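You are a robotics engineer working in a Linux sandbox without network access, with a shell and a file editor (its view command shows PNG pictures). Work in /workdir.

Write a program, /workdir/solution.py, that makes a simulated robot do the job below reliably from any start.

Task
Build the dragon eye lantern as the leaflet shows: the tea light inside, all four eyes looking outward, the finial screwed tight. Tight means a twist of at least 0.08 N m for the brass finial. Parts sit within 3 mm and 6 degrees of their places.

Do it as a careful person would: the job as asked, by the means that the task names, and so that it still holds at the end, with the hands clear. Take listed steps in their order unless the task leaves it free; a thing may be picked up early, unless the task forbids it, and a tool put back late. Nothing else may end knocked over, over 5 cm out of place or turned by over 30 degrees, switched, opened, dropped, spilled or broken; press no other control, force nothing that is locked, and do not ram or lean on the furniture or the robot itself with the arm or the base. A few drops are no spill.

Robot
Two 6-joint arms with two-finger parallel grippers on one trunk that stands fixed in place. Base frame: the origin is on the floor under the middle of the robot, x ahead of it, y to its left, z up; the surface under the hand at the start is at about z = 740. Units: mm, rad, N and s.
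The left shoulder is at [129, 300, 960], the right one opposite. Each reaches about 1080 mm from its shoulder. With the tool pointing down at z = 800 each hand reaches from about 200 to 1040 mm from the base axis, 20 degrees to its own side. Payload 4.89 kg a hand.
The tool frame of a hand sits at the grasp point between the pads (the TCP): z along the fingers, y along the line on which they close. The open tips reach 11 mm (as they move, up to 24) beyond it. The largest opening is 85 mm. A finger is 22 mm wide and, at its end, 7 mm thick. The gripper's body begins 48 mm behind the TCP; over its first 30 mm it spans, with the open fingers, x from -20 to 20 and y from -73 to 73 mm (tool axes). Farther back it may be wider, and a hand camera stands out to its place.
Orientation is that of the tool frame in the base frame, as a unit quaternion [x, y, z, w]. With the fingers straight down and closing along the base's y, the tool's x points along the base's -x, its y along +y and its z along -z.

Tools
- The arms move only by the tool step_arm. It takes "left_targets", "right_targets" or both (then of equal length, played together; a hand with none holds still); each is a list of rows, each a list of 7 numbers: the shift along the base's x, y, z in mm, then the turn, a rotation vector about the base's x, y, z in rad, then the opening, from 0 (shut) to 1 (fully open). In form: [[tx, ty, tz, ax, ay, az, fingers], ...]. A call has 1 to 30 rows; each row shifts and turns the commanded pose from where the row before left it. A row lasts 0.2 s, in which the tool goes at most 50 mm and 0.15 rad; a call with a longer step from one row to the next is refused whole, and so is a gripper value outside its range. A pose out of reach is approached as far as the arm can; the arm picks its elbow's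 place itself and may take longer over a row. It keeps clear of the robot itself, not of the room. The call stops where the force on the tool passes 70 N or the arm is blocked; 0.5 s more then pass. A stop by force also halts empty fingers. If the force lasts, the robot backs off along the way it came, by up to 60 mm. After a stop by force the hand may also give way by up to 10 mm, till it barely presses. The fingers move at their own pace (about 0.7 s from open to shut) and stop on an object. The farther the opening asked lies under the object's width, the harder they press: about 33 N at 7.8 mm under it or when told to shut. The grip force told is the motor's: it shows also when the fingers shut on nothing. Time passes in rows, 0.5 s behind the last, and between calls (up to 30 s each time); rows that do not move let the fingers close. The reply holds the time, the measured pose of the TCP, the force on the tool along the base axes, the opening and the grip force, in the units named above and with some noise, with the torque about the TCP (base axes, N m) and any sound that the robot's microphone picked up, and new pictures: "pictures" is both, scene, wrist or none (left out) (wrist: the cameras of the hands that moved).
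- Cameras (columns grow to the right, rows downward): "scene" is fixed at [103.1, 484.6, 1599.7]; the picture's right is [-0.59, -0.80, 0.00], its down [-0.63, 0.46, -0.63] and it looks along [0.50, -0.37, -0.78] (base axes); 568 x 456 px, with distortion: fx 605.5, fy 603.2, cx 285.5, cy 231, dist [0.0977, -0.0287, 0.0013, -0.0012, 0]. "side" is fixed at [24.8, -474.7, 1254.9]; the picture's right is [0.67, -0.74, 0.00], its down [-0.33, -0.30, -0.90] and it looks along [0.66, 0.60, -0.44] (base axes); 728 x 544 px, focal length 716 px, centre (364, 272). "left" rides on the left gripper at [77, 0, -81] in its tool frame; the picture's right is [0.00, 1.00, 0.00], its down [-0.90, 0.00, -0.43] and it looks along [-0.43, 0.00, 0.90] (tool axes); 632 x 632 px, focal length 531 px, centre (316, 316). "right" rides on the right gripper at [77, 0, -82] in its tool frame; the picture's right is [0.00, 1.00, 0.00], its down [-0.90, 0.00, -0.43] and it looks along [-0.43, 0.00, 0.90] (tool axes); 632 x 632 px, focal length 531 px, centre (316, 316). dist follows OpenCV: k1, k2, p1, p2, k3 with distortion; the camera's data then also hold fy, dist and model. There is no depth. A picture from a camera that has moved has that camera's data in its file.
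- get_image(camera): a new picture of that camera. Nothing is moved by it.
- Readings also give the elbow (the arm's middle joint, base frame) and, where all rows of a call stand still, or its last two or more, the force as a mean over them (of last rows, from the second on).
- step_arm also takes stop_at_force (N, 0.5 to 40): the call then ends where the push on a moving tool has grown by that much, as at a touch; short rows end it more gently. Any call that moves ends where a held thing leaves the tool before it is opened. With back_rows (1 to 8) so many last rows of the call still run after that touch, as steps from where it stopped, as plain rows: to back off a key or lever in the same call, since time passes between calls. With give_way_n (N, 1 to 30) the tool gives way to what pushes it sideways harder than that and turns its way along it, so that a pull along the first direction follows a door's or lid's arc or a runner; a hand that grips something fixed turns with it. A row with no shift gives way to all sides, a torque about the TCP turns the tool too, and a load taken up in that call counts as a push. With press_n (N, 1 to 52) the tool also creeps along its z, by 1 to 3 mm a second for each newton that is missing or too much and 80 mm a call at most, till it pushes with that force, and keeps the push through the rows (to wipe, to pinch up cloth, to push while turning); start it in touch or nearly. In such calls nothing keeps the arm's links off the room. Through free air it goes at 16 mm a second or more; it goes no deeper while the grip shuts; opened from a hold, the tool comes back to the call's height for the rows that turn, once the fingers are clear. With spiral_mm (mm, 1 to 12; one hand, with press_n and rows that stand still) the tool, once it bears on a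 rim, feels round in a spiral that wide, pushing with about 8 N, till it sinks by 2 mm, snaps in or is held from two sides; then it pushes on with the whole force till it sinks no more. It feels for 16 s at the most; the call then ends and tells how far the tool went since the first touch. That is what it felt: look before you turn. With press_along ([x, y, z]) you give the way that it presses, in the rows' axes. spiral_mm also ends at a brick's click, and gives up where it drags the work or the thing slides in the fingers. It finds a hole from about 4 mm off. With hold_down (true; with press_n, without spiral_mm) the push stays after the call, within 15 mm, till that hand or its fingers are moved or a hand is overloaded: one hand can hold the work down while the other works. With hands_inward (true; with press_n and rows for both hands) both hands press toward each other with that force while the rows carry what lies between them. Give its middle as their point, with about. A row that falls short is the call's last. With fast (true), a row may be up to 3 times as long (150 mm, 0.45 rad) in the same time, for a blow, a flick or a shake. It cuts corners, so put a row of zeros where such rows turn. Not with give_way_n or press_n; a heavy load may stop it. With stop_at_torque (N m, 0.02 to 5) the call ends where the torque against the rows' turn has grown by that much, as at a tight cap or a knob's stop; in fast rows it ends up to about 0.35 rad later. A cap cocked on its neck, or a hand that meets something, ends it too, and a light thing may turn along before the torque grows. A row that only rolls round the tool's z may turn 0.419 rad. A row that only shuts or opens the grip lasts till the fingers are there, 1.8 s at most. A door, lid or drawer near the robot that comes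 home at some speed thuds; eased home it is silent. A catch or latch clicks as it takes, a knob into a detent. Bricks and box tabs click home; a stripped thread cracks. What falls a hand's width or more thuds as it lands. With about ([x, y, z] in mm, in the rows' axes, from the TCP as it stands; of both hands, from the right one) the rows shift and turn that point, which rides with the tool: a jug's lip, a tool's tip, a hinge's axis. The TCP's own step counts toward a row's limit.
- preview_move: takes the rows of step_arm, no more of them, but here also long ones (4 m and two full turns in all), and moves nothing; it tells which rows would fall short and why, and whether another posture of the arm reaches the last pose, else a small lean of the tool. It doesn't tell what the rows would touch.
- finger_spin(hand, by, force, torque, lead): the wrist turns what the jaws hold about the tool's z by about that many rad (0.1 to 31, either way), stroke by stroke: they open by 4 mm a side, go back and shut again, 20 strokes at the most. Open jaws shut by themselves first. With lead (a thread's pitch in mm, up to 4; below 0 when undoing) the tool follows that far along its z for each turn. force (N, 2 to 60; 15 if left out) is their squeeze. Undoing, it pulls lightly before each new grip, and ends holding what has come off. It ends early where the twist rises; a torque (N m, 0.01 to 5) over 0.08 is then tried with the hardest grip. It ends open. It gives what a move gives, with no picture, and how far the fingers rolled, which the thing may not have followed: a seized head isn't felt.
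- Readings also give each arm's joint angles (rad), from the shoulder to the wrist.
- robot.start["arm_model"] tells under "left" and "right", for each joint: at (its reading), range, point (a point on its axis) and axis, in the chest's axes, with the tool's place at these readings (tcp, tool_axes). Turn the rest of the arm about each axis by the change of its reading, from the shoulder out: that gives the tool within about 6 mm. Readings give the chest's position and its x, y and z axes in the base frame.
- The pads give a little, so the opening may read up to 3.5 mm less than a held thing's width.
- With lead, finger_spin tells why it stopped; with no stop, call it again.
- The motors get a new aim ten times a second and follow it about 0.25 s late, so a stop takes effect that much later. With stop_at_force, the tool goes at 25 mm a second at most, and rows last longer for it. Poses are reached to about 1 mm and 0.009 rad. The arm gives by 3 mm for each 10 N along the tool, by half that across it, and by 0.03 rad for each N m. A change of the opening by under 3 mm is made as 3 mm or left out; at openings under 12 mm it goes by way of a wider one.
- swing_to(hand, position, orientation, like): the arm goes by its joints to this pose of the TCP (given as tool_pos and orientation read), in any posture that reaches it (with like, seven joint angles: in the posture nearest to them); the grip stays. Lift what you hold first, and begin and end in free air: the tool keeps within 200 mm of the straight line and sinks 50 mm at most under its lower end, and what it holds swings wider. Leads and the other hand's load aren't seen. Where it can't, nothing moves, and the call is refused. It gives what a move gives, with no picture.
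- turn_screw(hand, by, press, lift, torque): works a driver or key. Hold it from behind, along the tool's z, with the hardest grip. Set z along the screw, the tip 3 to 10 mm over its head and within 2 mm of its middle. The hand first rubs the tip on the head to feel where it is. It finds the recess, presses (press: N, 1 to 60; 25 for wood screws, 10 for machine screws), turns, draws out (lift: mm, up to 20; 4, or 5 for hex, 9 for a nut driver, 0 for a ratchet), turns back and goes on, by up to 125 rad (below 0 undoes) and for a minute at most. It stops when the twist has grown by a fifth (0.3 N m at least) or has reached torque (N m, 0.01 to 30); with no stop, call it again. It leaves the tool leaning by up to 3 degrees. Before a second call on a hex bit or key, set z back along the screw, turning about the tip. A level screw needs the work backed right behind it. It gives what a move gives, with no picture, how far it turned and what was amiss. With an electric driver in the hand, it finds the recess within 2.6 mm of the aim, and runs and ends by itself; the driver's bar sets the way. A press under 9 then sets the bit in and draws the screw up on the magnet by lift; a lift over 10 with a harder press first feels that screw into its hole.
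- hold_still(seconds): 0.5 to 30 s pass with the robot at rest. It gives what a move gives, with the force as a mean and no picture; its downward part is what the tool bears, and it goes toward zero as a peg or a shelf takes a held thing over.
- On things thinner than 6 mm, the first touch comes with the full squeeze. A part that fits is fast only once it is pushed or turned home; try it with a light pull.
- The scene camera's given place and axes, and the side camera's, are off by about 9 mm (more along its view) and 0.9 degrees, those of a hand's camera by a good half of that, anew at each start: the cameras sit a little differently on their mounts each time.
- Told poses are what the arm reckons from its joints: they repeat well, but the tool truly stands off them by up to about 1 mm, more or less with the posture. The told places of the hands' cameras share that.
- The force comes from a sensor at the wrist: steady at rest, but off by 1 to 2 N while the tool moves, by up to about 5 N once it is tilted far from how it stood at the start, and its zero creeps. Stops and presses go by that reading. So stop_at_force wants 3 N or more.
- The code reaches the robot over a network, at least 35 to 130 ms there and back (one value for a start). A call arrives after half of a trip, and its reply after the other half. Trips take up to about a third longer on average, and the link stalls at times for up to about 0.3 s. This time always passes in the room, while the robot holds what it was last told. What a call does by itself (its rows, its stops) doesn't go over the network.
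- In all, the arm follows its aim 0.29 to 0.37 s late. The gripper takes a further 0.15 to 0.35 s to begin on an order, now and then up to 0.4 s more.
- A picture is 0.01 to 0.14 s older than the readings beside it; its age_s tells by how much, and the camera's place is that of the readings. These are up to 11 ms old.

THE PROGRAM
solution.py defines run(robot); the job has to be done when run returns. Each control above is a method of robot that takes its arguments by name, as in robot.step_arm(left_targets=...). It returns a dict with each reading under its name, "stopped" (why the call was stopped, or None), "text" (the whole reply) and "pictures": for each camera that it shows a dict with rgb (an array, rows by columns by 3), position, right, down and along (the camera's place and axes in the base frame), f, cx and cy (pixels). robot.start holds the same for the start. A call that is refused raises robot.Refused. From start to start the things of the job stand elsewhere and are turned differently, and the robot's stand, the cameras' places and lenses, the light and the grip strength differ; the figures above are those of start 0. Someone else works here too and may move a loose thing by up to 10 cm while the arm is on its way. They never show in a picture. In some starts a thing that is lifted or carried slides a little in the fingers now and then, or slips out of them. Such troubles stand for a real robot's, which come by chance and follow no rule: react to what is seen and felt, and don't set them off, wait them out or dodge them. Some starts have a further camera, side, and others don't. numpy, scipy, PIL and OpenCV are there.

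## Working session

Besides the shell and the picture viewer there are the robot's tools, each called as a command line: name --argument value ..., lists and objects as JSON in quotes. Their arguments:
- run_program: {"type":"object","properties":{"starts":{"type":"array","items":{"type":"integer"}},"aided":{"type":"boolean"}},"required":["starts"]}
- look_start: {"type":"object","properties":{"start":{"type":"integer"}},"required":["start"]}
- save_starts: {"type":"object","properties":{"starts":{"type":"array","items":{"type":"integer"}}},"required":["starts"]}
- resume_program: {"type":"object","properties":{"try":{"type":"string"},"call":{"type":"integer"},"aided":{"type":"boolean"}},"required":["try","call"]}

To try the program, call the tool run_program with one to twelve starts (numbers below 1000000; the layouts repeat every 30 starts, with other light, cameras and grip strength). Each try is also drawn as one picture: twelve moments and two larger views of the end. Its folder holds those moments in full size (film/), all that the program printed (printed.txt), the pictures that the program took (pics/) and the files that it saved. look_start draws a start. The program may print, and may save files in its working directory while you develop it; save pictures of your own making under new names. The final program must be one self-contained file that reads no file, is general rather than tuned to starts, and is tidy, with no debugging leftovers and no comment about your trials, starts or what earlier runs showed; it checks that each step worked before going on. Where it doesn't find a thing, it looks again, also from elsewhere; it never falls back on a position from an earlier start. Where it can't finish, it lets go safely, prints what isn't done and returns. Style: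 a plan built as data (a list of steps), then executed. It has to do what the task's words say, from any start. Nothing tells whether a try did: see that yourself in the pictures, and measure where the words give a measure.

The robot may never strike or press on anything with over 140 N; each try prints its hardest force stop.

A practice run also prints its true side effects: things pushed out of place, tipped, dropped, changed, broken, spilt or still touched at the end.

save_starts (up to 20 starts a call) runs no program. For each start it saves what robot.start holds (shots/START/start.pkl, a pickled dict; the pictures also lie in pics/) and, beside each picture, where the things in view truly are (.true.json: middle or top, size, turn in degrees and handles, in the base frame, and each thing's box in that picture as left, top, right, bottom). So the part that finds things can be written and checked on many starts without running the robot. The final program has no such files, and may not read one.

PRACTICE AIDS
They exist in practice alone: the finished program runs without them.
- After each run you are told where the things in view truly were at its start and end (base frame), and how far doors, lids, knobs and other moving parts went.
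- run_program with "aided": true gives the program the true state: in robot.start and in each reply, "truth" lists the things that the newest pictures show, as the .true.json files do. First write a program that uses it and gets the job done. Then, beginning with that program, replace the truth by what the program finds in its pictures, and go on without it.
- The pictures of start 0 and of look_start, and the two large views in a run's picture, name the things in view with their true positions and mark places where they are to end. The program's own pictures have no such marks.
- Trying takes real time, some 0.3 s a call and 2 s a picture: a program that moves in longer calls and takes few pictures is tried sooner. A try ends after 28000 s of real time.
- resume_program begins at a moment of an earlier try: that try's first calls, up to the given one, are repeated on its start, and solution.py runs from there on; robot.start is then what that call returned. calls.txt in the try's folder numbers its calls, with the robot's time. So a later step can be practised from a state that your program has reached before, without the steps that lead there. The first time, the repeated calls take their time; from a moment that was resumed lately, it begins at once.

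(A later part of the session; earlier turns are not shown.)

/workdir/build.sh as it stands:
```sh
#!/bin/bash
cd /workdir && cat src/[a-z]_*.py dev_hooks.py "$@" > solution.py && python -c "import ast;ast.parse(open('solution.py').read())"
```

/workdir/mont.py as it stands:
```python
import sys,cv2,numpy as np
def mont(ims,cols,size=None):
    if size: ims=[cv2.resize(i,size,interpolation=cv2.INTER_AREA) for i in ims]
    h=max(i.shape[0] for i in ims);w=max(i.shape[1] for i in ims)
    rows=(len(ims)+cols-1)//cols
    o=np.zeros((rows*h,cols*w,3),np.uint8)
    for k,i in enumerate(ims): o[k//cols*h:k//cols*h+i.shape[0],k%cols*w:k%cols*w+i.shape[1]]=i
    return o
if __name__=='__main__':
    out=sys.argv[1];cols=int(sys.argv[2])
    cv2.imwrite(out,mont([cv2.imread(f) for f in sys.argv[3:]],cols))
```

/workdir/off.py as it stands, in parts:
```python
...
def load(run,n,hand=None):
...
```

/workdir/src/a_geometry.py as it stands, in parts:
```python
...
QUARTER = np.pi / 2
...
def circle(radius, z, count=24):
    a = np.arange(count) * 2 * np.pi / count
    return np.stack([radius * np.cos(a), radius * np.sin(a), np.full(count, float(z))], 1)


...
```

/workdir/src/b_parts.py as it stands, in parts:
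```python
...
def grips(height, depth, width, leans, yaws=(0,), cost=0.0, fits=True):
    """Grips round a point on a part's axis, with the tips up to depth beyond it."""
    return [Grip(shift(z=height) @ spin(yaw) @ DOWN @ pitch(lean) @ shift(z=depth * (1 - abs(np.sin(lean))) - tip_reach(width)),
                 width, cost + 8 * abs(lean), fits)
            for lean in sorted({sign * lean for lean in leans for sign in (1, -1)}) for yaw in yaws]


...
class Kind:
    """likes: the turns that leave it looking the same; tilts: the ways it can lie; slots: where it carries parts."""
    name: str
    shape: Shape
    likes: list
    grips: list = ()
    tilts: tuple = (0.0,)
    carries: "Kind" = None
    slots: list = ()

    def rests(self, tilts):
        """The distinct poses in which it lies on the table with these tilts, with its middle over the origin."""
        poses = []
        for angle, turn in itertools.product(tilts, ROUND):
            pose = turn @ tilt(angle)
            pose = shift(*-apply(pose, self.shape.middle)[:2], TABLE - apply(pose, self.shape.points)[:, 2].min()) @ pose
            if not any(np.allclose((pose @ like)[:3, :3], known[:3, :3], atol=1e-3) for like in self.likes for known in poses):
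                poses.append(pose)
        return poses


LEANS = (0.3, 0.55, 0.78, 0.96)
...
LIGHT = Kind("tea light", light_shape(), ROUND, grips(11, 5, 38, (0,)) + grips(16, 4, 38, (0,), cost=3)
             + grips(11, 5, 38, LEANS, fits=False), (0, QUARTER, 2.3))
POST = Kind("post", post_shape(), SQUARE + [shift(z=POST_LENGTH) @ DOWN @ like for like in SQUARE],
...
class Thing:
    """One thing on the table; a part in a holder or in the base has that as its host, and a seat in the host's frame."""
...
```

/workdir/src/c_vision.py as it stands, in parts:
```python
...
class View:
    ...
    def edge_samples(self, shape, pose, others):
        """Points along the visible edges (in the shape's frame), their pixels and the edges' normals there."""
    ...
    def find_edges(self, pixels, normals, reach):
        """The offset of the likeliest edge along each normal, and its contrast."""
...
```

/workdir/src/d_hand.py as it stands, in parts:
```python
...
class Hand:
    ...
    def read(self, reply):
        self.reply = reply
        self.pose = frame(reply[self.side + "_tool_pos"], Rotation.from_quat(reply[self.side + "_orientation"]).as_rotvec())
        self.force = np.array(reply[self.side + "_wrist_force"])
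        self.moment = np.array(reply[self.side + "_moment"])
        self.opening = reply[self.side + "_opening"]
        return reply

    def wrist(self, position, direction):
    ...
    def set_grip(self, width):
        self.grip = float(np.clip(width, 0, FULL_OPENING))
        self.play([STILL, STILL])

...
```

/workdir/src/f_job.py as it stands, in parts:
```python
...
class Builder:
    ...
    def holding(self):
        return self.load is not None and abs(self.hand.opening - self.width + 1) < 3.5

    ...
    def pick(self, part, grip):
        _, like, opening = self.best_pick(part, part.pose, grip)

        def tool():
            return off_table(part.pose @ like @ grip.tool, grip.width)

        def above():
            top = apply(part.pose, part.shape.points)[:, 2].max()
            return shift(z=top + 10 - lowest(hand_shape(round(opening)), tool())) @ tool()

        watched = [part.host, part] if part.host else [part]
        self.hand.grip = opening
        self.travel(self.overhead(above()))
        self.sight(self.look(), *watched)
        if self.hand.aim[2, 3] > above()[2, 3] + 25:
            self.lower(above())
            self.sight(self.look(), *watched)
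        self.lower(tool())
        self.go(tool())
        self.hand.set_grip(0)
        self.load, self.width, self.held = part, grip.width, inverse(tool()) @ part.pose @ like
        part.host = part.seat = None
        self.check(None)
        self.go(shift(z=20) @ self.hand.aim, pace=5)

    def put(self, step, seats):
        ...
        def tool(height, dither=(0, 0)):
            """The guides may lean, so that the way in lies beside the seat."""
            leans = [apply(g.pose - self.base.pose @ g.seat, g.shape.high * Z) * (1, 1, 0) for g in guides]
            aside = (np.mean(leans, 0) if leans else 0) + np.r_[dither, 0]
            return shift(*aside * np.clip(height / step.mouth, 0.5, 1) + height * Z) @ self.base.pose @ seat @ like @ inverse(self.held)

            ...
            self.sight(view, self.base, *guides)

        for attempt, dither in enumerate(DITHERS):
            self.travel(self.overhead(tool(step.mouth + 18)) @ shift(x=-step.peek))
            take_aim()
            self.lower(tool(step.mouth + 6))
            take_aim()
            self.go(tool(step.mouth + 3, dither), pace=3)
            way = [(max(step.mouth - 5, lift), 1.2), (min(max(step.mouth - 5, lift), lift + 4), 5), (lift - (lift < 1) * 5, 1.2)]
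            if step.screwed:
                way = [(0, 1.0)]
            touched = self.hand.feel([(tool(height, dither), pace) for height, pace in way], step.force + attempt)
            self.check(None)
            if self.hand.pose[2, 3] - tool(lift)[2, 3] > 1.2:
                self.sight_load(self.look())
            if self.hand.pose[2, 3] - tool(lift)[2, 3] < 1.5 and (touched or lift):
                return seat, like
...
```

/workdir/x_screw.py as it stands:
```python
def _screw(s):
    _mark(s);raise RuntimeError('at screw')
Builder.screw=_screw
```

```bash
cd /workdir && python - <<'E'
import re
def sub(f,a,b,n=1):
    s=open(f).read();assert s.count(a)>=1,(f,a);open(f,'w').write(s.replace(a,b) if n==0 else s.replace(a,b,n))
sub('src/b_parts.py','''    tilts: tuple = (0.0,)
''','''    tilts: tuple = (0.0,)
    squeeze: float = 9.0
''')
sub('src/b_parts.py','''+ grips(11, 5, 38, LEANS, fits=False), (0, QUARTER, 2.3))''','''+ grips(11, 5, 38, LEANS, fits=False), (0, QUARTER, 2.3), squeeze=4.5)''')
sub('src/d_hand.py','''        self.opening = reply[self.side + "_opening"]
''','''        self.opening = reply[self.side + "_opening"]
        self.pinch = reply[self.side + "_gripper_force"]
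''')
sub('src/f_job.py','''abs(self.hand.opening - self.width + 1) < 3.5''','''abs(self.hand.opening - self.width + 1) < 3.5 and self.hand.pinch > 2''')
sub('src/f_job.py','''self.hand.set_grip(0)''','''self.hand.set_grip(grip.width - part.kind.squeeze)''')
E
cat > ed.py <<'E'
def sub(f,a,b,n=1):
    f='/workdir/'+f;s=open(f).read();assert s.count(a)>=1,(f,a);assert n==0 or s.count(a)==1,('many',a);open(f,'w').write(s.replace(a,b))
E
./build.sh x_screw.py
```

```text
(no output)
```

run_program --starts '[1]' --aided true

```text
start 1: the program ran to its end; ended at 240 s after 103 calls; force stops 0; side effects: lantern post is still touched; picture: runs/014_start1/film.png
truly, at the start (base frame, mm): lantern base middle [580.0, 144.0, 754.0], turned -27.0 degrees; electric tea light middle [509.0, -61.0, 761.0], turned 27.0 degrees; grooved post middle [586.0, -13.0, 802.0], turned -85.0 degrees; eye pane middle [514.0, 324.0, 793.0], turned -87.0 degrees; grooved post middle [633.0, -9.0, 802.0], turned -85.0 degrees; eye pane middle [563.0, 326.0, 793.0], turned -87.0 degrees; grooved post middle [681.0, -5.0, 802.0], turned -85.0 degrees; eye pane middle [613.0, 329.0, 793.0], turned -87.0 degrees; grooved post middle [729.0, 0.0, 802.0], turned -85.0 degrees; eye pane middle [663.0, 331.0, 793.0], turned -87.0 degrees; lantern roof middle [603.0, -173.0, 772.0], turned -95.0 degrees; brass finial middle [719.0, 139.0, 755.0], turned -41.0 degrees; pane holder middle [594.0, 328.0, 753.0], turned -87.0 degrees; post holder middle [657.0, -7.0, 753.0], turned -85.0 degrees; nylon bush middle [578.0, -356.0, 761.0], turned -90.0 degrees
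truly, at the end (base frame, mm): lantern base middle [579.0, 145.0, 754.0], turned -27.0 degrees; electric tea light middle [579.0, 145.0, 773.0], turned 61.0 degrees; grooved post middle [597.0, 90.0, 920.0], turned -117.0 degrees; eye pane middle [514.0, 324.0, 793.0], turned -87.0 degrees; grooved post middle [633.0, -9.0, 802.0], turned -85.0 degrees; eye pane middle [563.0, 326.0, 793.0], turned -87.0 degrees; grooved post middle [681.0, -5.0, 802.0], turned -85.0 degrees; eye pane middle [613.0, 329.0, 793.0], turned -87.0 degrees; grooved post middle [729.0, 0.0, 802.0], turned -85.0 degrees; eye pane middle [663.0, 331.0, 793.0], turned -87.0 degrees; lantern roof middle [603.0, -173.0, 772.0], turned -95.0 degrees; brass finial middle [719.0, 139.0, 755.0], turned -41.0 degrees; post holder middle [657.0, -7.0, 753.0], turned -85.0 degrees; pane holder middle [594.0, 328.0, 753.0], turned -87.0 degrees; leaflet middle [964.0, 85.0, 873.0], turned -99.0 degrees; thick washer middle [578.0, -494.0, 759.0], turned -90.0 degrees
Trouble: the post does not go in.
^^^^^
  File "solution.py", line 1279, in g
    r=f(s,*a,**k)
  File "solution.py", line 1160, in put
    raise Trouble(f"the {part.kind.name} does not go in")
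<run_path>.Trouble: the post does not go in

During handling of the above exception, another exception occurred:

Traceback (most recent call last):
  File "solution.py", line 1324, in run
    try: b.build()
         ~~~~~~~^^
  File "solution.py", line 1243, in build
    if not self.carry_out(lambda: self.advance(step), lambda: len(self.bench.riders(self.base)) > number, 6):
           ~~~~~~~~~~~~~~^^^^^^^^^^^^^^^^^^^^^^^^^^^^^^^^^^^^^^^^^^^^^^^^^^^^^^^^^^^^^^^^^^^^^^^^^^^^^^^^^^^
  File "solution.py", line 1235, in carry_out
    self.recover()
    ~~~~~~~~~~~~^^
  File "solution.py", line 1279, in g
    r=f(s,*a,**k)
  File "solution.py", line 1225, in recover
    raise RuntimeError("still holding")
RuntimeError: still holding
```

```bash
cd /workdir && cut -c1-230 runs/014_start1/log.txt | sed -n 1,140p
```

```text
  look 0 call 3 t=5.3 at [ 449.78  400.42 1080.38] rot [-0.   -0.01  0.01]
  look 1 call 5 t=7.9 at [ 680.06  399.88 1080.27] rot [ 0.03  0.08 -0.2 ]
  look 2 call 7 t=10.8 at [ 679.07  129.84 1080.37] rot [ 0.03  0.07 -0.16]
  look 3 call 9 t=13.6 at [ 639.76 -110.6  1080.17] rot [ 0.03  0.08 -0.19]
  look 4 call 11 t=16.0 at [ 449.35 -129.94 1080.26] rot [0.02 0.08 0.32]
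  look 5 call 13 t=18.8 at [ 449.18  129.32 1079.89] rot [0.15 0.13 0.22]
    candidates leaflet ['1.75 [868. 113. 740.] 0', '0.83 [ 446. -264.  740.] 0', '0.78 [1017.  -68.  740.] 0', '0.74 [ 443. -265.  740.] 0']
    candidates base ['2.58 [575. 153. 740.] 0', '2.57 [575. 153. 740.] 0', '2.57 [575. 153. 740.] 0', '2.56 [575. 153. 740.] 0']
  look 6 call 15 t=33.2 at [546.09 153.19 904.98] rot [ 0.05 -0.16  0.23]
  look 7 call 17 t=36.7 at [587.29 185.01 929.91] rot [-15.14  22.1   67.73]
  look 8 call 19 t=41.7 at [587.41 121.54 929.82] rot [ 15.15  22.07 -67.52]
  look 9 call 21 t=46.7 at [564.   127.48 905.32] rot [ 0.27 -0.25 68.79]
  look 10 call 23 t=51.8 at [564.01 179.39 904.19] rot [ -0.18   0.1  -68.54]
    candidates leaflet ['1.94 [873. 106. 740.] 0', '0.70 [1026.  -40.  740.] 0', '0.66 [ 451. -274.  740.] 0', '0.61 [ 435. -225.  740.] 0']
    fit leaflet n1371 e0.62 c0.80 [-0.08  0.05  0.3 ] [ 0.    0.   -0.04]
    spot leaflet True n1371 e0.62 c0.80 [873.68 101.74 740.6 ] rot [ -0.    -0.   -99.47]
    candidates pane holder ['2.06 [590. 329. 740.] 0', '2.04 [590. 328. 740.] 0', '2.03 [590. 328. 740.] 0', '1.45 [590. 328. 740.] 0']
    fit pane holder n660 e0.71 c0.93 [-0.2   0.03  0.12] [ 0.    0.   -0.02]
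    fit pane n182 e0.76 c0.73 [-1.16 -0.15 -0.19] [0.16 1.02 0.  ]
    fit pane n196 e0.72 c0.76 [-0.97 -0.05 -0.25] [0.26 0.92 0.06]
    fit pane n292 e0.70 c0.78 [ 0.25 -0.16 -0.09] [0.21 0.01 0.13]
    fit pane n262 e0.59 c0.78 [ 1.   -0.03 -0.03] [ 0.24 -0.61  0.07]
    spot pane holder True n262 e0.59 c0.78 [588.99 328.25 740.27] rot [  0.     0.   -87.08]
    candidates post holder ['3.60 [656.  -6. 740.] 0', '3.54 [656.  -6. 740.] 0', '1.78 [610. -11. 740.] 0', '1.76 [609. -11. 740.] 0']
    fit post holder n653 e0.88 c0.97 [-0.11 -0.    0.03] [0.   0.   0.08]
    fit post n528 e0.91 c0.93 [ 0.18 -0.09 -0.25] [ 0.01  0.04 -0.04]
    fit post n518 e0.91 c0.97 [ 0.08  0.04 -0.04] [ 0.08  0.06 -0.02]
    fit post n494 e0.89 c0.97 [0.09 0.2  0.  ] [ 0.15  0.03 -0.09]
    fit post n550 e0.90 c0.96 [ 0.04  0.3  -0.01] [0.15 0.05 0.07]
    spot post holder True n550 e0.90 c0.96 [656.78  -6.37 739.93] rot [ 0.    0.   95.05]
    candidates roof ['2.29 [ 602. -172.  740.] 0', '2.29 [ 603. -172.  740.] 0', '2.28 [ 603. -172.  740.] 0', '2.24 [ 602. -172.  740.] 0']
    fit roof n578 e0.88 c0.99 [ 0.03 -0.03 -0.18] [ 0.    0.   -0.01]
    spot roof True n578 e0.88 c0.99 [ 602.94 -172.46  739.54] rot [ 0.    0.   -4.82]
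    candidates tea light ['0.97 [507. -60. 740.] 0', '0.69 [358. 550. 740.] 0', '0.69 [359. 550. 740.] 0', '0.60 [420. 540. 740.] 0']
    fit tea light n152 e0.97 c0.74 [-0.01  0.01  0.07] [0.   0.   0.02]
    spot tea light True n152 e0.97 c0.74 [508.44 -61.15 740.16] rot [0.  0.  1.8]
    candidates finial ['2.68 [718. 139. 740.] 0', '2.65 [718. 139. 740.] 0', '0.00 [ 334. -426.  740.] 0', '0.00 [334. 620. 740.] 0']
    fit finial n130 e0.93 c0.91 [ 0.02 -0.02 -0.05] [ 0.  0. -0.]
    spot finial True n130 e0.93 c0.91 [718.58 139.07 739.89] rot [0.   0.   3.44]
mount [-4.35 -0.99  2.28] rot [-0.64 -0.4   0.4 ]
== call 23 t=51.8 cpu=45
PICK tea light [508.44 -61.15 740.16] rot [0.  0.  1.8] grip [ 0.    0.   29.29] rot [0. 0. 0.]
  look 11 call 25 t=85.4 at [507.68 -61.3  892.92] rot [ -0.08   0.2  -13.46]
    fit tea light n113 e0.97 c0.99 [ 0.17 -0.03  0.01] [0.   0.   0.02]
  look 12 call 28 t=91.4 at [507.98 -61.43 814.62] rot [ -0.09   0.2  -13.48]
    fit tea light n162 e0.96 c0.95 [ 0.3  -0.12  0.21] [ 0.    0.   -0.01]
  grip 33.5 call 32 t=98.6 p=[508.9 -61.9 770.5] F=[-0.2  0.2  0.1] M=[-0.04 -0.04  0.01] w=37.1 gf=11.9 stop=None []
PUT
  look 13 call 36 t=104.7 at [579.26 144.86 897.62] rot [-0.04 -0.27 18.21]
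    load n147 e0.89 c0.90 [ 0.07  0.04 -2.18] [-0.05  0.1  -0.  ] held [-0.07  0.02 31.47] rot [0.02 0.11 0.  ]
    fit base n835 e0.89 c0.93 [ 0.18 -0.06 -0.17] [ 0.    0.   -0.03]
  look 14 call 39 t=111.8 at [579.68 144.53 806.72] rot [-0.06 -0.27 18.2 ]
    load n148 e0.90 c0.75 [-0.31 -0.14  0.67] [ 0.03 -0.13 -0.  ] held [ 0.27 -0.02 30.8 ] rot [ 0.04 -0.03  0.  ]
    fit base n1166 e0.93 c0.91 [-0.01  0.01  0.31] [0.   0.   0.01]
  feel 5N to 778.1 call 41 t=117.5 p=[580.2 143.9 783.6] F=[ 0.4 -0.1  0.8] M=[0.   0.05 0.01] w=37.1 gf=11.5 stop=stopped in row 17 (left hand): the force on the tool changed by as much as was asked; the commanded pose now lies o
  grip 46 call 42 t=119.3 p=[580.2 143.8 783.6] F=[ 0.5 -0.1  0.4] M=[0.02 0.09 0.  ] w=46.4 gf=0.0 stop=None []
  look 15 call 45 t=122.3 at [579.63 144.37 892.95] rot [ 0.23  0.2  18.24]
    fit base n961 e0.90 c0.88 [-0.04 -0.02 -0.07] [0.   0.   0.02]
    fit tea light n115 e0.97 c0.87 [ 0.35 -0.08  0.39] [0.07 0.3  0.01]
== call 45 t=122.3 cpu=47
PICK post [585.09 -12.41 751.93] rot [ 0.15 -0.09 95.13] grip [ 0.    0.   88.41] rot [0. 0. 0.]
  look 16 call 47 t=125.1 at [584.86 -12.62 892.96] rot [0.4  0.17 5.3 ]
    fit post holder n279 e0.87 c1.00 [ 0.27  0.11 -0.05] [ 0.    0.   -0.04]
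    fit post n181 e0.87 c1.00 [-0.07 -0.07  0.02] [ 0.04  0.   -0.08]
  grip 7.0 call 51 t=132.8 p=[585.3 -12.8 840.8] F=[ 0.2 -0.5  0.7] M=[0.06 0.03 0.02] w=15.8 gf=32.5 stop=None []
PUT
  look 17 call 55 t=138.5 at [598.14  87.97 956.89] rot [ -0.15   0.1  -26.51]
    load n247 e0.92 c0.99 [ 0.54 -0.48 -1.81] [0.22 0.64 0.04] held [-0.7  -0.19 90.22] rot [ 0.09  0.67 -0.04]
    fit base n840 e0.96 c0.98 [-0.33 -0.15  0.09] [0.   0.   0.04]
  look 18 call 58 t=145.7 at [595.94  89.   866.05] rot [ -0.17  -0.64 -26.51]
    load n247 e0.87 c0.99 [-0.13  0.07  0.29] [-0.04 -0.07  0.03] held [-0.56 -0.18 89.93] rot [ 0.09  0.59 -0.07]
    fit base n883 e0.86 c0.99 [ 0.25  0.09 -0.07] [ 0.    0.   -0.03]
  feel 10N to 837.2 call 60 t=151.8 p=[597.4  88.6 840.8] F=[-0.7  0.1  6.8] M=[0.07 0.17 0.02] w=15.8 gf=32.9 stop=None []
  look 19 call 63 t=155.4 at [596.81  89.35 958.61] rot [  0.09  -0.44 -26.91]
    load n246 e0.90 c0.99 [0.06 0.15 0.23] [ 0.03 -0.17  0.04] held [-0.55 -0.03 89.7 ] rot [-0.01  0.45 -0.11]
    fit base n823 e0.95 c0.97 [-0.51  0.52 -0.04] [ 0.    0.   -0.06]
  look 20 call 66 t=162.7 at [596.92  89.25 865.61] rot [  0.08  -0.44 -26.89]
    load n246 e0.87 c1.00 [-0.1   0.04  0.05] [0.02 0.03 0.02] held [-0.45 -0.04 89.65] rot [-0.02  0.48 -0.13]
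    fit base n887 e0.88 c0.99 [ 0.54 -0.16  0.  ] [0.   0.   0.01]
  feel 11N to 836.9 call 68 t=168.7 p=[597.4  88.6 840.6] F=[-0.9  0.4  6.5] M=[ 0.05  0.15 -0.01] w=15.8 gf=33.0 stop=None []
  look 21 call 71 t=172.4 at [597.04  89.28 958.77] rot [ -0.26  -0.17 -26.88]
    load n247 e0.93 c1.00 [ 0.12  0.03 -0.16] [0.08 0.02 0.03] held [-0.54  0.05 89.81] rot [-0.08  0.54 -0.16]
    fit base n834 e0.94 c0.96 [-0.26  0.28  0.  ] [ 0.    0.   -0.06]
  look 22 call 74 t=179.7 at [596.22  88.97 865.56] rot [ -0.27  -0.16 -26.89]
    load n247 e0.91 c1.00 [-0.13  0.02  0.25] [-0.06 -0.07  0.02] held [-0.42  0.01 89.56] rot [-0.06  0.45 -0.18]
    fit base n882 e0.86 c0.97 [-0.02 -0.34 -0.12] [0.   0.   0.01]
  feel 12N to 836.7 call 76 t=185.7 p=[597.7  88.7 840.8] F=[-1.   0.   7.2] M=[-0.01  0.17  0.01] w=15.8 gf=32.6 stop=None []
  look 23 call 79 t=189.4 at [597.12  89.8  958.89] rot [ -0.04  -0.46 -26.88]
    load n250 e0.93 c0.99 [ 0.07  0.01 -0.12] [0.05 0.05 0.01] held [-0.47  0.05 89.68] rot [-0.09  0.51 -0.19]
    fit base n823 e0.93 c0.97 [-0.07  0.67  0.14] [0.   0.   0.09]
  look 24 call 82 t=196.7 at [596.91  89.4  864.88] rot [ -0.04  -0.46 -26.88]
    load n249 e0.89 c1.00 [-0.13  0.04 -0.02] [0.03 0.09 0.01] held [-0.34  0.02 89.7 ] rot [-0.07  0.61 -0.2 ]
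    fit base n882 e0.87 c0.97 [ 0.16 -0.26 -0.07] [0.   0.   0.01]
  feel 13N to 836.9 call 84 t=202.7 p=[596.7  89.1 840.8] F=[-1.   0.4  6.8] M=[0.07 0.09 0.02] w=15.8 gf=32.7 stop=None []
  look 25 call 87 t=206.4 at [596.83  89.21 958.81] rot [ -0.4   -0.78 -26.88]
    load n249 e0.95 c0.98 [0.13 0.02 0.01] [ 0.01 -0.07 -0.  ] held [-0.44  0.1  89.7 ] rot [-0.12  0.55 -0.2 ]
    fit base n806 e0.92 c0.95 [0.   0.12 0.09] [ 0.    0.   -0.04]
  look 26 call 90 t=213.6 at [597.26  89.18 864.84] rot [ -0.05  -0.43 -26.89]
    load n250 e0.88 c1.00 [-0.15  0.04  0.02] [ 0.03  0.09 -0.  ] held [-0.29  0.07 89.68] rot [-0.1   0.64 -0.2 ]
    fit base n884 e0.86 c0.96 [ 0.13 -0.04 -0.16] [ 0.    0.   -0.01]
  feel 14N to 836.8 call 92 t=218.2 p=[597.5  89.3 853.2] F=[-1.1  0.1 -0.8] M=[-0.03  0.05  0.02] w=15.8 gf=32.5 stop=stopped in row 10 (left hand): the force on the tool changed by as much as was asked; the commanded pose now li
  look 27 call 93 t=218.2 at [597.44  89.43 853.65] rot [ -0.45  -0.57 -26.86]
    load n229 e0.87 c0.99 [-0.9   0.44  0.25] [0.2  0.42 0.02] held [ 0.71  0.05 89.41] rot [-0.09  1.1  -0.22]
  look 28 call 96 t=222.0 at [597.55  89.62 957.44] rot [ -0.4   -0.72 -26.88]
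    load n248 e0.92 c0.99 [ 0.8  -0.35 -0.06] [-0.18 -0.42  0.01] held [-0.17  0.11 89.49] rot [-0.12  0.65 -0.23]
    fit base n808 e0.94 c0.96 [-0.26  0.1   0.11] [0.   0.   0.05]
  look 29 call 99 t=229.3 at [596.96  89.73 864.04] rot [ -0.39  -0.73 -26.89]
    load n251 e0.92 c1.00 [-0.05 -0.02 -0.28] [0.09 0.19 0.01] held [-0.13  0.07 89.77] rot [-0.11  0.85 -0.25]
    fit base n884 e0.85 c0.96 [ 0.14 -0.19 -0.09] [ 0.  0. -0.]
  feel 15N to 836.9 call 101 t=235.3 p=[596.7  89.6 840.7] F=[-0.4  0.2  6.8] M=[0.03 0.15 0.02] w=15.8 gf=33.1 stop=None []
TROUBLE <run_path>.Trouble: the post does not go in n884 e0.85 c0.96
Traceback (most recent call last):
  File "solution.py", line 1230, in carry_out
    action()
    ~~~~~~^^
  File "solution.py", line 1243, in <lambda>
    if not self.carry_out(lambda: self.advance(step), lambda: len(self.bench.riders(self.base)) > number, 6):
                                  ~~~~~~~~~~~~^^^^^^
  File "solution.py", line 1279, in g
    r=f(s,*a,**k)
  File "solution.py", line 1210, in advance
    seat, like = self.put(step, seats)
                 ~~~~~~~~^^^^^^^^^^^^^
  File "solution.py", line 1279, in g
    r=f(s,*a,**k)
  File "solution.py", line 1160, in put
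    raise Trouble(f"the {part.kind.name} does not go in")
<run_path>.Trouble: the post does not go in

During handling of the above exception, another exception occurred:

Traceback (most recent call last):
  File "solution.py", line 1324, in run
    try: b.build()
         ~~~~~~~^^
  File "solution.py", line 1243, in build
    if not self.carry_out(lambda: self.advance(step), lambda: len(self.bench.riders(self.base)) > number, 6):
           ~~~~~~~~~~~~~~^^^^^^^^^^^^^^^^^^^^^^^^^^^^^^^^^^^^^^^^^^^^^^^^^^^^^^^^^^^^^^^^^^^^^^^^^^^^^^^^^^^
  File "solution.py", line 1235, in carry_out
    self.recover()
```

```bash
cd /workdir && python - <<'E'
from ed import sub
sub('src/f_job.py','(lift - (lift < 1) * 5, 1.2)]','(lift - (lift < 1) * (5 + step.force / 2), 1.2)]')
E
./build.sh x_screw.py
```

```text
(no output)
```

run_program --starts '[1,2,3]' --aided true

```text
start 1: the program ran to its end; ended at 310 s after 149 calls; force stops 0; side effects: none; picture: runs/015_start1/film.png
truly, at the start (base frame, mm): lantern base middle [580.0, 144.0, 754.0], turned -27.0 degrees; electric tea light middle [509.0, -61.0, 761.0], turned 27.0 degrees; grooved post middle [586.0, -13.0, 802.0], turned -85.0 degrees; eye pane middle [514.0, 324.0, 793.0], turned -87.0 degrees; grooved post middle [633.0, -9.0, 802.0], turned -85.0 degrees; eye pane middle [563.0, 326.0, 793.0], turned -87.0 degrees; grooved post middle [681.0, -5.0, 802.0], turned -85.0 degrees; eye pane middle [613.0, 329.0, 793.0], turned -87.0 degrees; grooved post middle [729.0, 0.0, 802.0], turned -85.0 degrees; eye pane middle [663.0, 331.0, 793.0], turned -87.0 degrees; lantern roof middle [603.0, -173.0, 772.0], turned -95.0 degrees; brass finial middle [719.0, 139.0, 755.0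], turned -41.0 degrees; pane holder middle [594.0, 328.0, 753.0], turned -87.0 degrees; post holder middle [657.0, -7.0, 753.0], turned -85.0 degrees; nylon bush middle [578.0, -356.0, 761.0], turned -90.0 degrees
truly, at the end (base frame, mm): lantern base middle [580.0, 144.0, 754.0], turned -27.0 degrees; electric tea light middle [580.0, 143.0, 773.0], turned 64.0 degrees; grooved post middle [599.0, 88.0, 802.0], turned -116.0 degrees; eye pane middle [559.0, 104.0, 809.0], turned -27.0 degrees; grooved post middle [523.0, 125.0, 802.0], turned -117.0 degrees; eye pane middle [558.0, 325.0, 793.0], turned -86.0 degrees; grooved post middle [636.0, 163.0, 802.0], turned -117.0 degrees; eye pane middle [609.0, 329.0, 793.0], turned -86.0 degrees; grooved post middle [561.0, 201.0, 802.0], turned -117.0 degrees; eye pane middle [658.0, 332.0, 793.0], turned -86.0 degrees; lantern roof middle [603.0, -173.0, 772.0], turned -95.0 degrees; brass finial middle [719.0, 139.0, 755.0], turned -41.0 degrees; pane holder middle [590.0, 328.0, 753.0], turned -86.0 degrees; post holder middle [657.0, -7.0, 753.0], turned -85.0 degrees; thick washer middle [578.0, -494.0, 759.0], turned -90.0 degrees; thick washer middle [578.0, -448.0, 759.0], turned -90.0 degrees
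Trouble: the arm stopped: stopped in row 6 (left hand): the held thing left the tool; the commanded pose is now the measured one.
 935, in check
    raise Trouble(f"the arm stopped: {stopped}")
<run_path>.Trouble: the arm stopped: stopped in row 6 (left hand): the held thing left the tool; the commanded pose is now the measured one

During handling of the above exception, another exception occurred:

Traceback (most recent call last):
  File "solution.py", line 1324, in run
    try: b.build()
         ~~~~~~~^^
  File "solution.py", line 1243, in build
    if not self.carry_out(lambda: self.advance(step), lambda: len(self.bench.riders(self.base)) > number, 6):
           ~~~~~~~~~~~~~~^^^^^^^^^^^^^^^^^^^^^^^^^^^^^^^^^^^^^^^^^^^^^^^^^^^^^^^^^^^^^^^^^^^^^^^^^^^^^^^^^^^
  File "solution.py", line 1235, in carry_out
    self.recover()
    ~~~~~~~~~~~~^^
  File "solution.py", line 1279, in g
    r=f(s,*a,**k)
  File "solution.py", line 1225, in recover
    raise RuntimeError("still holding")
RuntimeError: still holding

start 2: the program ran to its end; ended at 121 s after 43 calls; force stops 0; side effects: lantern light is still touched; picture: runs/015_start2/film.png
truly, at the start (base frame, mm): lantern base middle [643.0, 141.0, 754.0], turned 105.0 degrees; electric tea light middle [463.0, 102.0, 761.0], turned -141.0 degrees; grooved post middle [471.0, 5.0, 802.0], turned -88.0 degrees; eye pane middle [465.0, 335.0, 793.0], turned -97.0 degrees; grooved post middle [519.0, 6.0, 802.0], turned -88.0 degrees; eye pane middle [514.0, 329.0, 793.0], turned -97.0 degrees; grooved post middle [567.0, 8.0, 802.0], turned -88.0 degrees; eye pane middle [564.0, 323.0, 793.0], turned -97.0 degrees; grooved post middle [615.0, 10.0, 802.0], turned -88.0 degrees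; eye pane middle [613.0, 316.0, 793.0], turned -97.0 degrees; lantern roof middle [550.0, -172.0, 772.0], turned -84.0 degrees; brass finial middle [749.0, 293.0, 755.0], turned 67.0 degrees; pane holder middle [545.0, 325.0, 753.0], turned -97.0 degrees; post holder middle [543.0, 7.0, 753.0], turned -88.0 degrees; leaflet middle [936.0, 34.0, 873.0], turned -81.0 degrees; spacer pillar middle [580.0, -365.0, 776.0], turned -90.0 degrees
truly, at the end (base frame, mm): lantern base middle [643.0, 141.0, 754.0], turned 105.0 degrees; electric tea light middle [643.0, 141.0, 889.0], turned -130.0 degrees; grooved post middle [471.0, 5.0, 802.0], turned -88.0 degrees; eye pane middle [465.0, 335.0, 793.0], turned -97.0 degrees; grooved post middle [519.0, 6.0, 802.0], turned -88.0 degrees; eye pane middle [514.0, 329.0, 793.0], turned -97.0 degrees; grooved post middle [567.0, 8.0, 802.0], turned -88.0 degrees; eye pane middle [564.0, 323.0, 793.0], turned -97.0 degrees; grooved post middle [615.0, 10.0, 802.0], turned -88.0 degrees; eye pane middle [613.0, 316.0, 793.0], turned -97.0 degrees; lantern roof middle [550.0, -172.0, 772.0], turned -84.0 degrees; brass finial middle [749.0, 293.0, 755.0], turned 67.0 degrees; post holder middle [543.0, 7.0, 753.0], turned -88.0 degrees; pane holder middle [545.0, 325.0, 753.0], turned -97.0 degrees; leaflet middle [936.0, 34.0, 873.0], turned -81.0 degrees; thick washer middle [528.0, -494.0, 759.0], turned -90.0 degrees
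Trouble: the tea light does not sit right in the fingers.
a,**k)
  File "solution.py", line 1049, in sight_load
    raise Trouble(f"the {self.load.kind.name} does not sit right in the fingers")
<run_path>.Trouble: the tea light does not sit right in the fingers

During handling of the above exception, another exception occurred:

Traceback (most recent call last):
  File "solution.py", line 1324, in run
    try: b.build()
         ~~~~~~~^^
  File "solution.py", line 1243, in build
    if not self.carry_out(lambda: self.advance(step), lambda: len(self.bench.riders(self.base)) > number, 6):
           ~~~~~~~~~~~~~~^^^^^^^^^^^^^^^^^^^^^^^^^^^^^^^^^^^^^^^^^^^^^^^^^^^^^^^^^^^^^^^^^^^^^^^^^^^^^^^^^^^
  File "solution.py", line 1235, in carry_out
    self.recover()
    ~~~~~~~~~~~~^^
  File "solution.py", line 1279, in g
    r=f(s,*a,**k)
  File "solution.py", line 1225, in recover
    raise RuntimeError("still holding")
RuntimeError: still holding

start 3: the program ran to its end; ended at 321 s after 155 calls; force stops 0; side effects: none; picture: runs/015_start3/film.png
truly, at the start (base frame, mm): lantern base middle [595.0, 206.0, 754.0], turned 68.0 degrees; electric tea light middle [774.0, 55.0, 761.0], turned 93.0 degrees; grooved post middle [548.0, 10.0, 802.0], turned -86.0 degrees; eye pane middle [541.0, 363.0, 793.0], turned -93.0 degrees; grooved post middle [596.0, 13.0, 802.0], turned -86.0 degrees; eye pane middle [591.0, 360.0, 793.0], turned -93.0 degrees; grooved post middle [644.0, 16.0, 802.0], turned -86.0 degrees; eye pane middle [641.0, 357.0, 793.0], turned -93.0 degrees; grooved post middle [692.0, 19.0, 802.0], turned -86.0 degrees; eye pane middle [691.0, 355.0, 793.0], turned -93.0 degrees; lantern roof middle [609.0, -147.0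, 772.0], turned -155.0 degrees; brass finial middle [684.0, 476.0, 755.0], turned 95.0 degrees; post holder middle [620.0, 14.0, 753.0], turned -86.0 degrees; pane holder middle [621.0, 359.0, 753.0], turned -93.0 degrees
truly, at the end (base frame, mm): lantern base middle [595.0, 206.0, 754.0], turned 68.0 degrees; electric tea light middle [594.0, 206.0, 773.0], turned 141.0 degrees; grooved post middle [618.0, 152.0, 802.0], turned -112.0 degrees; eye pane middle [541.0, 363.0, 793.0], turned -93.0 degrees; grooved post middle [540.0, 183.0, 802.0], turned -112.0 degrees; eye pane middle [591.0, 360.0, 793.0], turned -93.0 degrees; grooved post middle [649.0, 230.0, 802.0], turned -112.0 degrees; eye pane middle [641.0, 357.0, 793.0], turned -93.0 degrees; grooved post middle [571.0, 261.0, 802.0], turned -112.0 degrees; eye pane middle [691.0, 355.0, 793.0], turned -93.0 degrees; lantern roof middle [609.0, -147.0, 772.0], turned -155.0 degrees; brass finial middle [684.0, 476.0, 755.0], turned 95.0 degrees; post holder middle [620.0, 14.0, 753.0], turned -86.0 degrees; pane holder middle [621.0, 359.0, 753.0], turned -93.0 degrees; leaflet middle [932.0, 107.0, 873.0], turned -95.0 degrees; thick washer middle [528.0, -444.0, 759.0], turned -90.0 degrees
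Trouble: the base is not where it was.
Traceback (most recent call last):
  File "solution.py", line 1324, in run
    try: b.build()
         ~~~~~~~^^
  File "solution.py", line 1243, in build
    if not self.carry_out(lambda: self.advance(step), lambda: len(self.bench.riders(self.base)) > number, 6):
           ~~~~~~~~~~~~~~^^^^^^^^^^^^^^^^^^^^^^^^^^^^^^^^^^^^^^^^^^^^^^^^^^^^^^^^^^^^^^^^^^^^^^^^^^^^^^^^^^^
  File "solution.py", line 1230, in carry_out
    action()
    ~~~~~~^^
  File "solution.py", line 1243, in <lambda>
    if not self.carry_out(lambda: self.advance(step), lambda: len(self.bench.riders(self.base)) > number, 6):
                                  ~~~~~~~~~~~~^^^^^^
  File "solution.py", line 1279, in g
    r=f(s,*a,**k)
  File "solution.py", line 1205, in advance
    part = min(loose, key=lambda thing: (thing.host is not None, thing.middle[0]))
ValueError: min() iterable argument is empty
```

```bash
cd /workdir && cut -c1-250 runs/015_start1/log.txt | awk '/PICK pane/{f=1} f' | head -60; echo; echo ======; cut -c1-250 runs/015_start2/log.txt | awk '/PICK tea/{f=1} f' | head -24; echo =====; cut -c1-250 runs/015_start3/log.txt | grep -B14 -A32 TROUBLE | head -70
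```

```text
PICK pane [515.47 324.13 752.28] rot [  0.67  -0.54 -87.13] grip [ 0.   0.  88.5] rot [0. 0. 0.]
  look 32 call 123 t=262.6 at [514.31 323.75 892.49] rot [  0.44  -0.33 -87.17]
    fit pane holder n342 e0.49 c0.88 [-0.27  1.35  0.02] [0.   0.   0.13]
    fit pane n174 e0.50 c0.57 [ 0.01 -0.37  0.15] [0.44 0.04 0.98]
  grip -5.0 call 127 t=270.0 p=[514.4 323.9 841. ] F=[1.5 0.3 0.3] M=[-0.06 -0.11 -0.04] w=4.0 gf=34.7 stop=None []
PUT
  look 33 call 131 t=276.4 at [560.01 107.35 959.16] rot [  0.09   0.22 -26.42]
    load n144 e0.88 c0.92 [ 0.43 -0.01  0.54] [-0.14 -0.39  0.04] held [-0.39  0.18 87.95] rot [-0.04 -0.41 -0.04]
    fit base n569 e0.91 c0.98 [-0.07 -0.28 -0.07] [ 0.    0.   -0.01]
    fit post n107 e0.90 c0.99 [-0.14  0.01  0.08] [-0.03  0.14  0.08]
    fit post n0 e0.00 c0.00 unseen [0. 0. 0.] [0. 0. 0.]
  look 34 call 134 t=279.5 at [560.58 106.2  946.4 ] rot [  0.11   0.96 -26.44]
    load n143 e0.88 c0.94 [-0.06  0.01  0.37] [-0.05 -0.06  0.03] held [-0.32  0.16 87.59] rot [-0.03 -0.48 -0.06]
    fit base n579 e0.93 c0.99 [-0.13 -0.07 -0.08] [ 0.  0. -0.]
    fit post n112 e0.83 c0.98 [-0.15  0.02  0.06] [-0.01  0.16  0.09]
    fit post n0 e0.00 c0.00 unseen [0. 0. 0.] [0. 0. 0.]
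  feel 7N to 847.2 call 136 t=287.7 p=[561.1 106.7 857.1] F=[0.1 0.3 1. ] M=[-0.05 -0.02  0.03] w=4.0 gf=34.9 stop=stopped in row 29 (left hand): the force on the tool changed by as much as was asked; the commanded pose now lies on the row's line, as
  look 35 call 137 t=287.7 at [560.98 106.7  857.48] rot [  0.12   0.9  -26.92]
    load n79 e0.80 c0.88 [-0.97  0.51 -0.37] [0.33 0.65 0.04] held [ 0.77  0.18 87.98] rot [-0.03  0.25 -0.1 ]
  grip 12 call 138 t=289.6 p=[561.  106.7 857.1] F=[0.2 0.6 0.3] M=[-0.09  0.03  0.02] w=11.9 gf=0.0 stop=None []
  look 36 call 141 t=292.4 at [560.7  106.99 897.6 ] rot [  0.11   0.88 -26.92]
    fit base n679 e0.92 c0.97 [ 0.32  0.34 -0.05] [0.   0.   0.02]
    fit pane n119 e0.54 c0.75 [-0.11  0.17 -0.05] [-0.38 -0.08 -1.1 ]
== call 141 t=292.4 cpu=56
PICK pane [564.2  327.89 752.09] rot [  0.02   0.03 -86.98] grip [ 0.   0.  88.5] rot [  0.   0. 180.]
  look 37 call 143 t=297.6 at [563.83 327.35 892.65] rot [ 0.46 -0.09 92.92]
    fit pane holder n502 e0.81 c0.87 [ 0.68 -0.38 -0.09] [0.   0.   0.74]
    fit pane n184 e0.87 c0.70 [ 0.22 -0.06  0.12] [ 0.39 -4.03 -0.06]
  grip -5.0 call 147 t=305.3 p=[559.1 326.  840.7] F=[0.6 0.4 0. ] M=[-0.05  0.05  0.  ] w=4.0 gf=35.4 stop=None []
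  MOVE off [-0.17 -0.29  0.3 ] [ 0.05 -0.01  0.15] call 148 t=307.1 p=[558.7 326.2 860.8] F=[-0.2  0.  -0.8] M=[-0.01 -0.03 -0.02] w=0.0 gf=30.9 stop=stopped in row 6 (left hand): the held thing left the tool; the commanded pose is now the measured o
TROUBLE <run_path>.Trouble: the arm stopped: stopped in row 6 (left hand): the held thing left the tool; the commanded pose is now the measured one n184 e0.87 c0.70
Traceback (most recent call last):
  File "solution.py", line 1230, in carry_out
    action()
    ~~~~~~^^
  File "solution.py", line 1243, in <lambda>
    if not self.carry_out(lambda: self.advance(step), lambda: len(self.bench.riders(self.base)) > number, 6):
                                  ~~~~~~~~~~~~^^^^^^
  File "solution.py", line 1279, in g
    r=f(s,*a,**k)
  File "solution.py", line 1209, in advance
    self.pick(part, grip)
    ~~~~~~~~~^^^^^^^^^^^^
  File "solution.py", line 1279, in g
    r=f(s,*a,**k)
  File "solution.py", line 1118, in pick
    self.go(shift(z=20) @ self.hand.aim, pace=5)
    ~~~~~~~^^^^^^^^^^^^^^^^^^^^^^^^^^^^^^^^^^^^^
  File "solution.py", line 938, in go
    self.check(self.hand.move(*targets, pace=pace))
    ~~~~~~~~~~^^^^^^^^^^^^^^^^^^^^^^^^^^^^^^^^^^^^^
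  File "solution.py", line 935, in check
    raise Trouble(f"the arm stopped: {stopped}")
<run_path>.Trouble: the arm stopped: stopped in row 6 (left hand): the held thing left the tool; the commanded pose is now the measured one

During handling of the above exception, another exception occurred:

Traceback (most recent call last):
  File "solution.py", line 1324, in run
    try: b.build()

======
PICK tea light [464.96 102.88 739.99] rot [0.   0.   2.63] grip [ 0.    0.   29.29] rot [0. 0. 0.]
  look 11 call 25 t=86.1 at [463.62 103.45 892.09] rot [ -0.22  -0.2  -42.61]
    fit tea light n115 e0.90 c0.95 [-1.86 -1.    0.01] [0.   0.   0.03]
  look 12 call 28 t=92.1 at [462.81 101.76 814.57] rot [ -0.21  -0.2  -42.62]
    fit tea light n154 e0.94 c0.93 [ 0.2  -0.14  0.12] [0.   0.   0.11]
  grip 33.5 call 32 t=99.2 p=[463.  102.2 769.7] F=[0.1 0.7 0.9] M=[-0.12  0.02  0.01] w=37.1 gf=13.0 stop=None []
PUT
  look 13 call 36 t=105.0 at [642.7  141.32 897.96] rot [ -0.06   0.15 -30.74]
    load n138 e0.90 c0.86 [ 0.    0.29 -0.39] [-0.05 -0.13  0.  ] held [ 0.14  0.25 29.68] rot [-0.02 -0.14 -0.  ]
    fit base n788 e0.94 c0.90 [0.33 0.52 0.13] [ 0.    0.   -0.01]
  look 14 call 39 t=112.1 at [642.9  140.88 803.98] rot [ -0.07   0.14 -30.75]
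    load n137 e0.93 c0.76 [-0.24  0.14  0.69] [-0.17 -0.29  0.  ] held [ 0.42  0.25 28.99] rot [-0.02 -0.47 -0.  ]
    fit base n1084 e0.94 c0.89 [-0.11 -0.21 -0.48] [0. 0. 0.]
  feel 5N to 773.1 call 41 t=117.6 p=[643.4 141.3 781.8] F=[ 0.6 -0.4  1.3] M=[ 0.01  0.09 -0.01] w=37.1 gf=13.0 stop=stopped in row 16 (left hand): the force on the tool changed by as much as was asked; the commanded pose now lies on the row's line,
  look 15 call 42 t=117.6 at [643.42 140.88 782.18] rot [  0.28   0.51 -30.76]
TROUBLE <run_path>.Trouble: the tea light does not sit right in the fingers n140 e0.86 c0.46 BAD
Traceback (most recent call last):
  File "solution.py", line 1230, in carry_out
    action()
    ~~~~~~^^
  File "solution.py", line 1243, in <lambda>
    if not self.carry_out(lambda: self.advance(step), lambda: len(self.bench.riders(self.base)) > number, 6):
                                  ~~~~~~~~~~~~^^^^^^
  File "solution.py", line 1279, in g
=====
    fit post holder n295 e0.96 c1.00 [0.08 0.16 0.1 ] [ 0.    0.   -0.02]
    fit post n194 e0.86 c0.97 [-0.12 -0.   -0.01] [ 0.11  0.02 -0.03]
  grip 7.0 call 135 t=285.6 p=[692.5  19.3 840.4] F=[0.6 0.2 0.1] M=[-0.05  0.1   0.01] w=16.0 gf=21.5 stop=None []
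PUT
  look 38 call 139 t=291.8 at [571.87 261.76 955.78] rot [  0.07  -0.04 -22.21]
    load n270 e0.87 c0.96 [0.01 0.42 0.21] [-0.02  0.36 -0.06] held [ 0.14  0.39 88.2 ] rot [0.15 0.32 0.06]
    fit base n497 e0.81 c0.95 [-0.04 -0.31 -0.02] [ 0.    0.   -0.05]
  look 39 call 142 t=298.9 at [571.19 260.84 862.21] rot [  0.05  -0.06 -22.2 ]
    load n270 e0.84 c0.94 [-0.09  0.03 -0.01] [ 0.    0.06 -0.04] held [ 0.24  0.39 88.21] rot [0.17 0.38 0.1 ]
    fit base n481 e0.52 c0.99 [ 1.04 -0.4   0.25] [ 0.   0.  -0.6]
  feel 10N to 831.0 call 144 t=304.9 p=[571.7 260.3 840.1] F=[ 0.8 -0.2  0.8] M=[ 0.02  0.11 -0.01] w=16.0 gf=21.2 stop=stopped in row 19 (left hand): the force on the tool changed by as much as was asked; the commanded pose now lies on the row's lin
  grip 24 call 145 t=306.4 p=[571.8 260.3 840.1] F=[ 0.9 -0.2  0.4] M=[ 0.04  0.1  -0.01] w=24.4 gf=0.0 stop=None []
  look 40 call 148 t=309.3 at [570.91 259.97 892.12] rot [  0.26  -0.49 -21.68]
    fit base n564 e0.33 c0.85 BAD [-0.4   0.91 -0.02] [ 0.    0.   -0.23]
TROUBLE <run_path>.Trouble: the base is not where it was n564 e0.33 c0.85 BAD
== call 149 t=310.5 cpu=58
FIND base
  look 41 call 151 t=312.7 at [521.9  204.98 994.34] rot [-0.17  0.31  0.14]
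  look 42 call 153 t=316.1 at [ 609.93  236.43 1029.83] rot [-15.25  22.26  67.71]
  look 43 call 155 t=321.1 at [ 607.49  175.63 1029.81] rot [ 15.17  22.37 -67.63]
    candidates base ['1.94 [595. 207. 740.] 0', '1.92 [595. 207. 740.] 0', '1.91 [595. 207. 740.] 0', '1.85 [596. 207. 740.] 0']
    fit base n1322 e0.27 c0.67 BAD [ 1.17 -0.26  0.01] [ 0.    0.   -0.09]
    fit post n316 e0.38 c0.90 BAD [ 0.28 -0.03 -0.03] [ 0.15  0.14 -0.01]
    fit post n190 e0.42 c0.82 [ 0.07 -0.14  0.01] [0.08 0.34 0.05]
    fit post n326 e0.40 c0.95 BAD [ 0.32 -0.65 -0.03] [ 0.19  0.51 -0.03]
    fit post n234 e0.28 c0.71 BAD [-0.07 -0.04  0.01] [ 0.35 -0.02 -0.01]
    fit tea light n260 e0.26 c0.67 BAD [ 1.02 -0.1   0.06] [-0.    0.29  0.  ]
    spot base True n260 e0.26 c0.67 BAD [596.83 206.93 739.98] rot [  0.    0.  -20.8]
Traceback (most recent call last):
  File "solution.py", line 1324, in run
    try: b.build()
         ~~~~~~~^^
  File "solution.py", line 1243, in build
    if not self.carry_out(lambda: self.advance(step), lambda: len(self.bench.riders(self.base)) > number, 6):
           ~~~~~~~~~~~~~~^^^^^^^^^^^^^^^^^^^^^^^^^^^^^^^^^^^^^^^^^^^^^^^^^^^^^^^^^^^^^^^^^^^^^^^^^^^^^^^^^^^
  File "solution.py", line 1230, in carry_out
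    action()
    ~~~~~~^^
  File "solution.py", line 1243, in <lambda>
    if not self.carry_out(lambda: self.advance(step), lambda: len(self.bench.riders(self.base)) > number, 6):
                                  ~~~~~~~~~~~~^^^^^^
  File "solution.py", line 1279, in g
    r=f(s,*a,**k)
  File "solution.py", line 1205, in advance
    part = min(loose, key=lambda thing: (thing.host is not None, thing.middle[0]))
ValueError: min() iterable argument is empty
```

```bash
cd /workdir && cat >> off.py <<'E'
KINDS={k.name:k for k in list(globals().values()) if isinstance(k,Kind)}
def things_of(v):
    S=v.d['state'];th=[Thing(KINDS[n],p,None,seat) for n,p,_,seat,_ in S['things']]
    for t,(n,p,host,seat,lost) in zip(th,S['things']): t.host=None if host is None else th[host];t.lost=lost
    if S['load'] is not None: th[S['load']].pose=v.tool@S['held']
    return th
def show(run,ns,out='v/a.png',cols=2,k=1,crop=None):
    ims=[]
    for n in ns:
        v=load(run,n);th=[t for t in things_of(v) if not t.lost]
        im=cv2.resize((255*(v.image[...,::-1]/255)**.7).astype(np.uint8),None,fx=k,fy=k,interpolation=cv2.INTER_CUBIC)
        for t in th:
            pts,px,nr=v.edge_samples(t.shape,t.pose,[o for o in th if o is not t])
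            if not len(pts): continue
            off,c=v.find_edges(px,nr,1.5)
            for a,o,cc in zip(px,off,c): cv2.circle(im,tuple(np.round(((a+.5)*k-.5)*8).astype(int)),5,(0,255,0) if abs(o)<.8 and cc>6 else (0,0,255),-1,cv2.LINE_AA,3)
        if crop is not None: im=im[crop[1]*k:crop[3]*k,crop[0]*k:crop[2]*k].copy()
        cv2.putText(im,v.name,(5,15),0,0.5,(0,0,255),1);ims.append(im)
    cv2.imwrite(out,mont(ims,cols))
E
python - <<'E'
exec(open('/workdir/off.py').read())
show('runs/015_start3',[38,39,40,41])
show('runs/015_start1',[32,37],'v/b.png',k=2,crop=(120,100,520,550))
for n in (32,37):
    for t in load('runs/015_start1',n).d['truth']:
        if 'pane' in t['name']: print(n,t)
E
```

```text
32 {'name': 'eye pane', 'centre': [514.0, 324.0, 793.0], 'size': [75.0, 11.0, 83.0], 'yaw': -87.0, 'tilt': 3, 'foot_top_z': [752.0, 835.0]}
32 {'name': 'eye pane', 'centre': [563.0, 326.0, 793.0], 'size': [75.0, 11.0, 83.0], 'yaw': -87.0, 'tilt': 3, 'foot_top_z': [752.0, 835.0]}
32 {'name': 'eye pane', 'centre': [613.0, 329.0, 793.0], 'size': [75.0, 11.0, 83.0], 'yaw': -87.0, 'tilt': 3, 'foot_top_z': [752.0, 835.0]}
32 {'name': 'eye pane', 'centre': [663.0, 331.0, 793.0], 'size': [75.0, 11.0, 83.0], 'yaw': -87.0, 'tilt': 3, 'foot_top_z': [752.0, 835.0]}
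32 {'name': 'pane holder', 'centre': [594.0, 328.0, 753.0], 'size': [92.0, 200.0, 26.0], 'yaw': -87.0, 'tilt': 0, 'foot_top_z': [740.0, 766.0]}
37 {'name': 'eye pane', 'centre': [559.0, 104.0, 809.0], 'size': [75.0, 11.0, 83.0], 'yaw': -27.0, 'tilt': 0, 'foot_top_z': [768.0, 851.0]}
37 {'name': 'eye pane', 'centre': [559.0, 326.0, 793.0], 'size': [75.0, 11.0, 83.0], 'yaw': -86.0, 'tilt': 4, 'foot_top_z': [751.0, 835.0]}
37 {'name': 'eye pane', 'centre': [609.0, 329.0, 793.0], 'size': [75.0, 11.0, 83.0], 'yaw': -86.0, 'tilt': 4, 'foot_top_z': [751.0, 835.0]}
37 {'name': 'eye pane', 'centre': [659.0, 332.0, 793.0], 'size': [75.0, 11.0, 83.0], 'yaw': -86.0, 'tilt': 5, 'foot_top_z': [751.0, 835.0]}
37 {'name': 'pane holder', 'centre': [590.0, 328.0, 753.0], 'size': [92.0, 200.0, 26.0], 'yaw': -86.0, 'tilt': 0, 'foot_top_z': [740.0, 766.0]}
```

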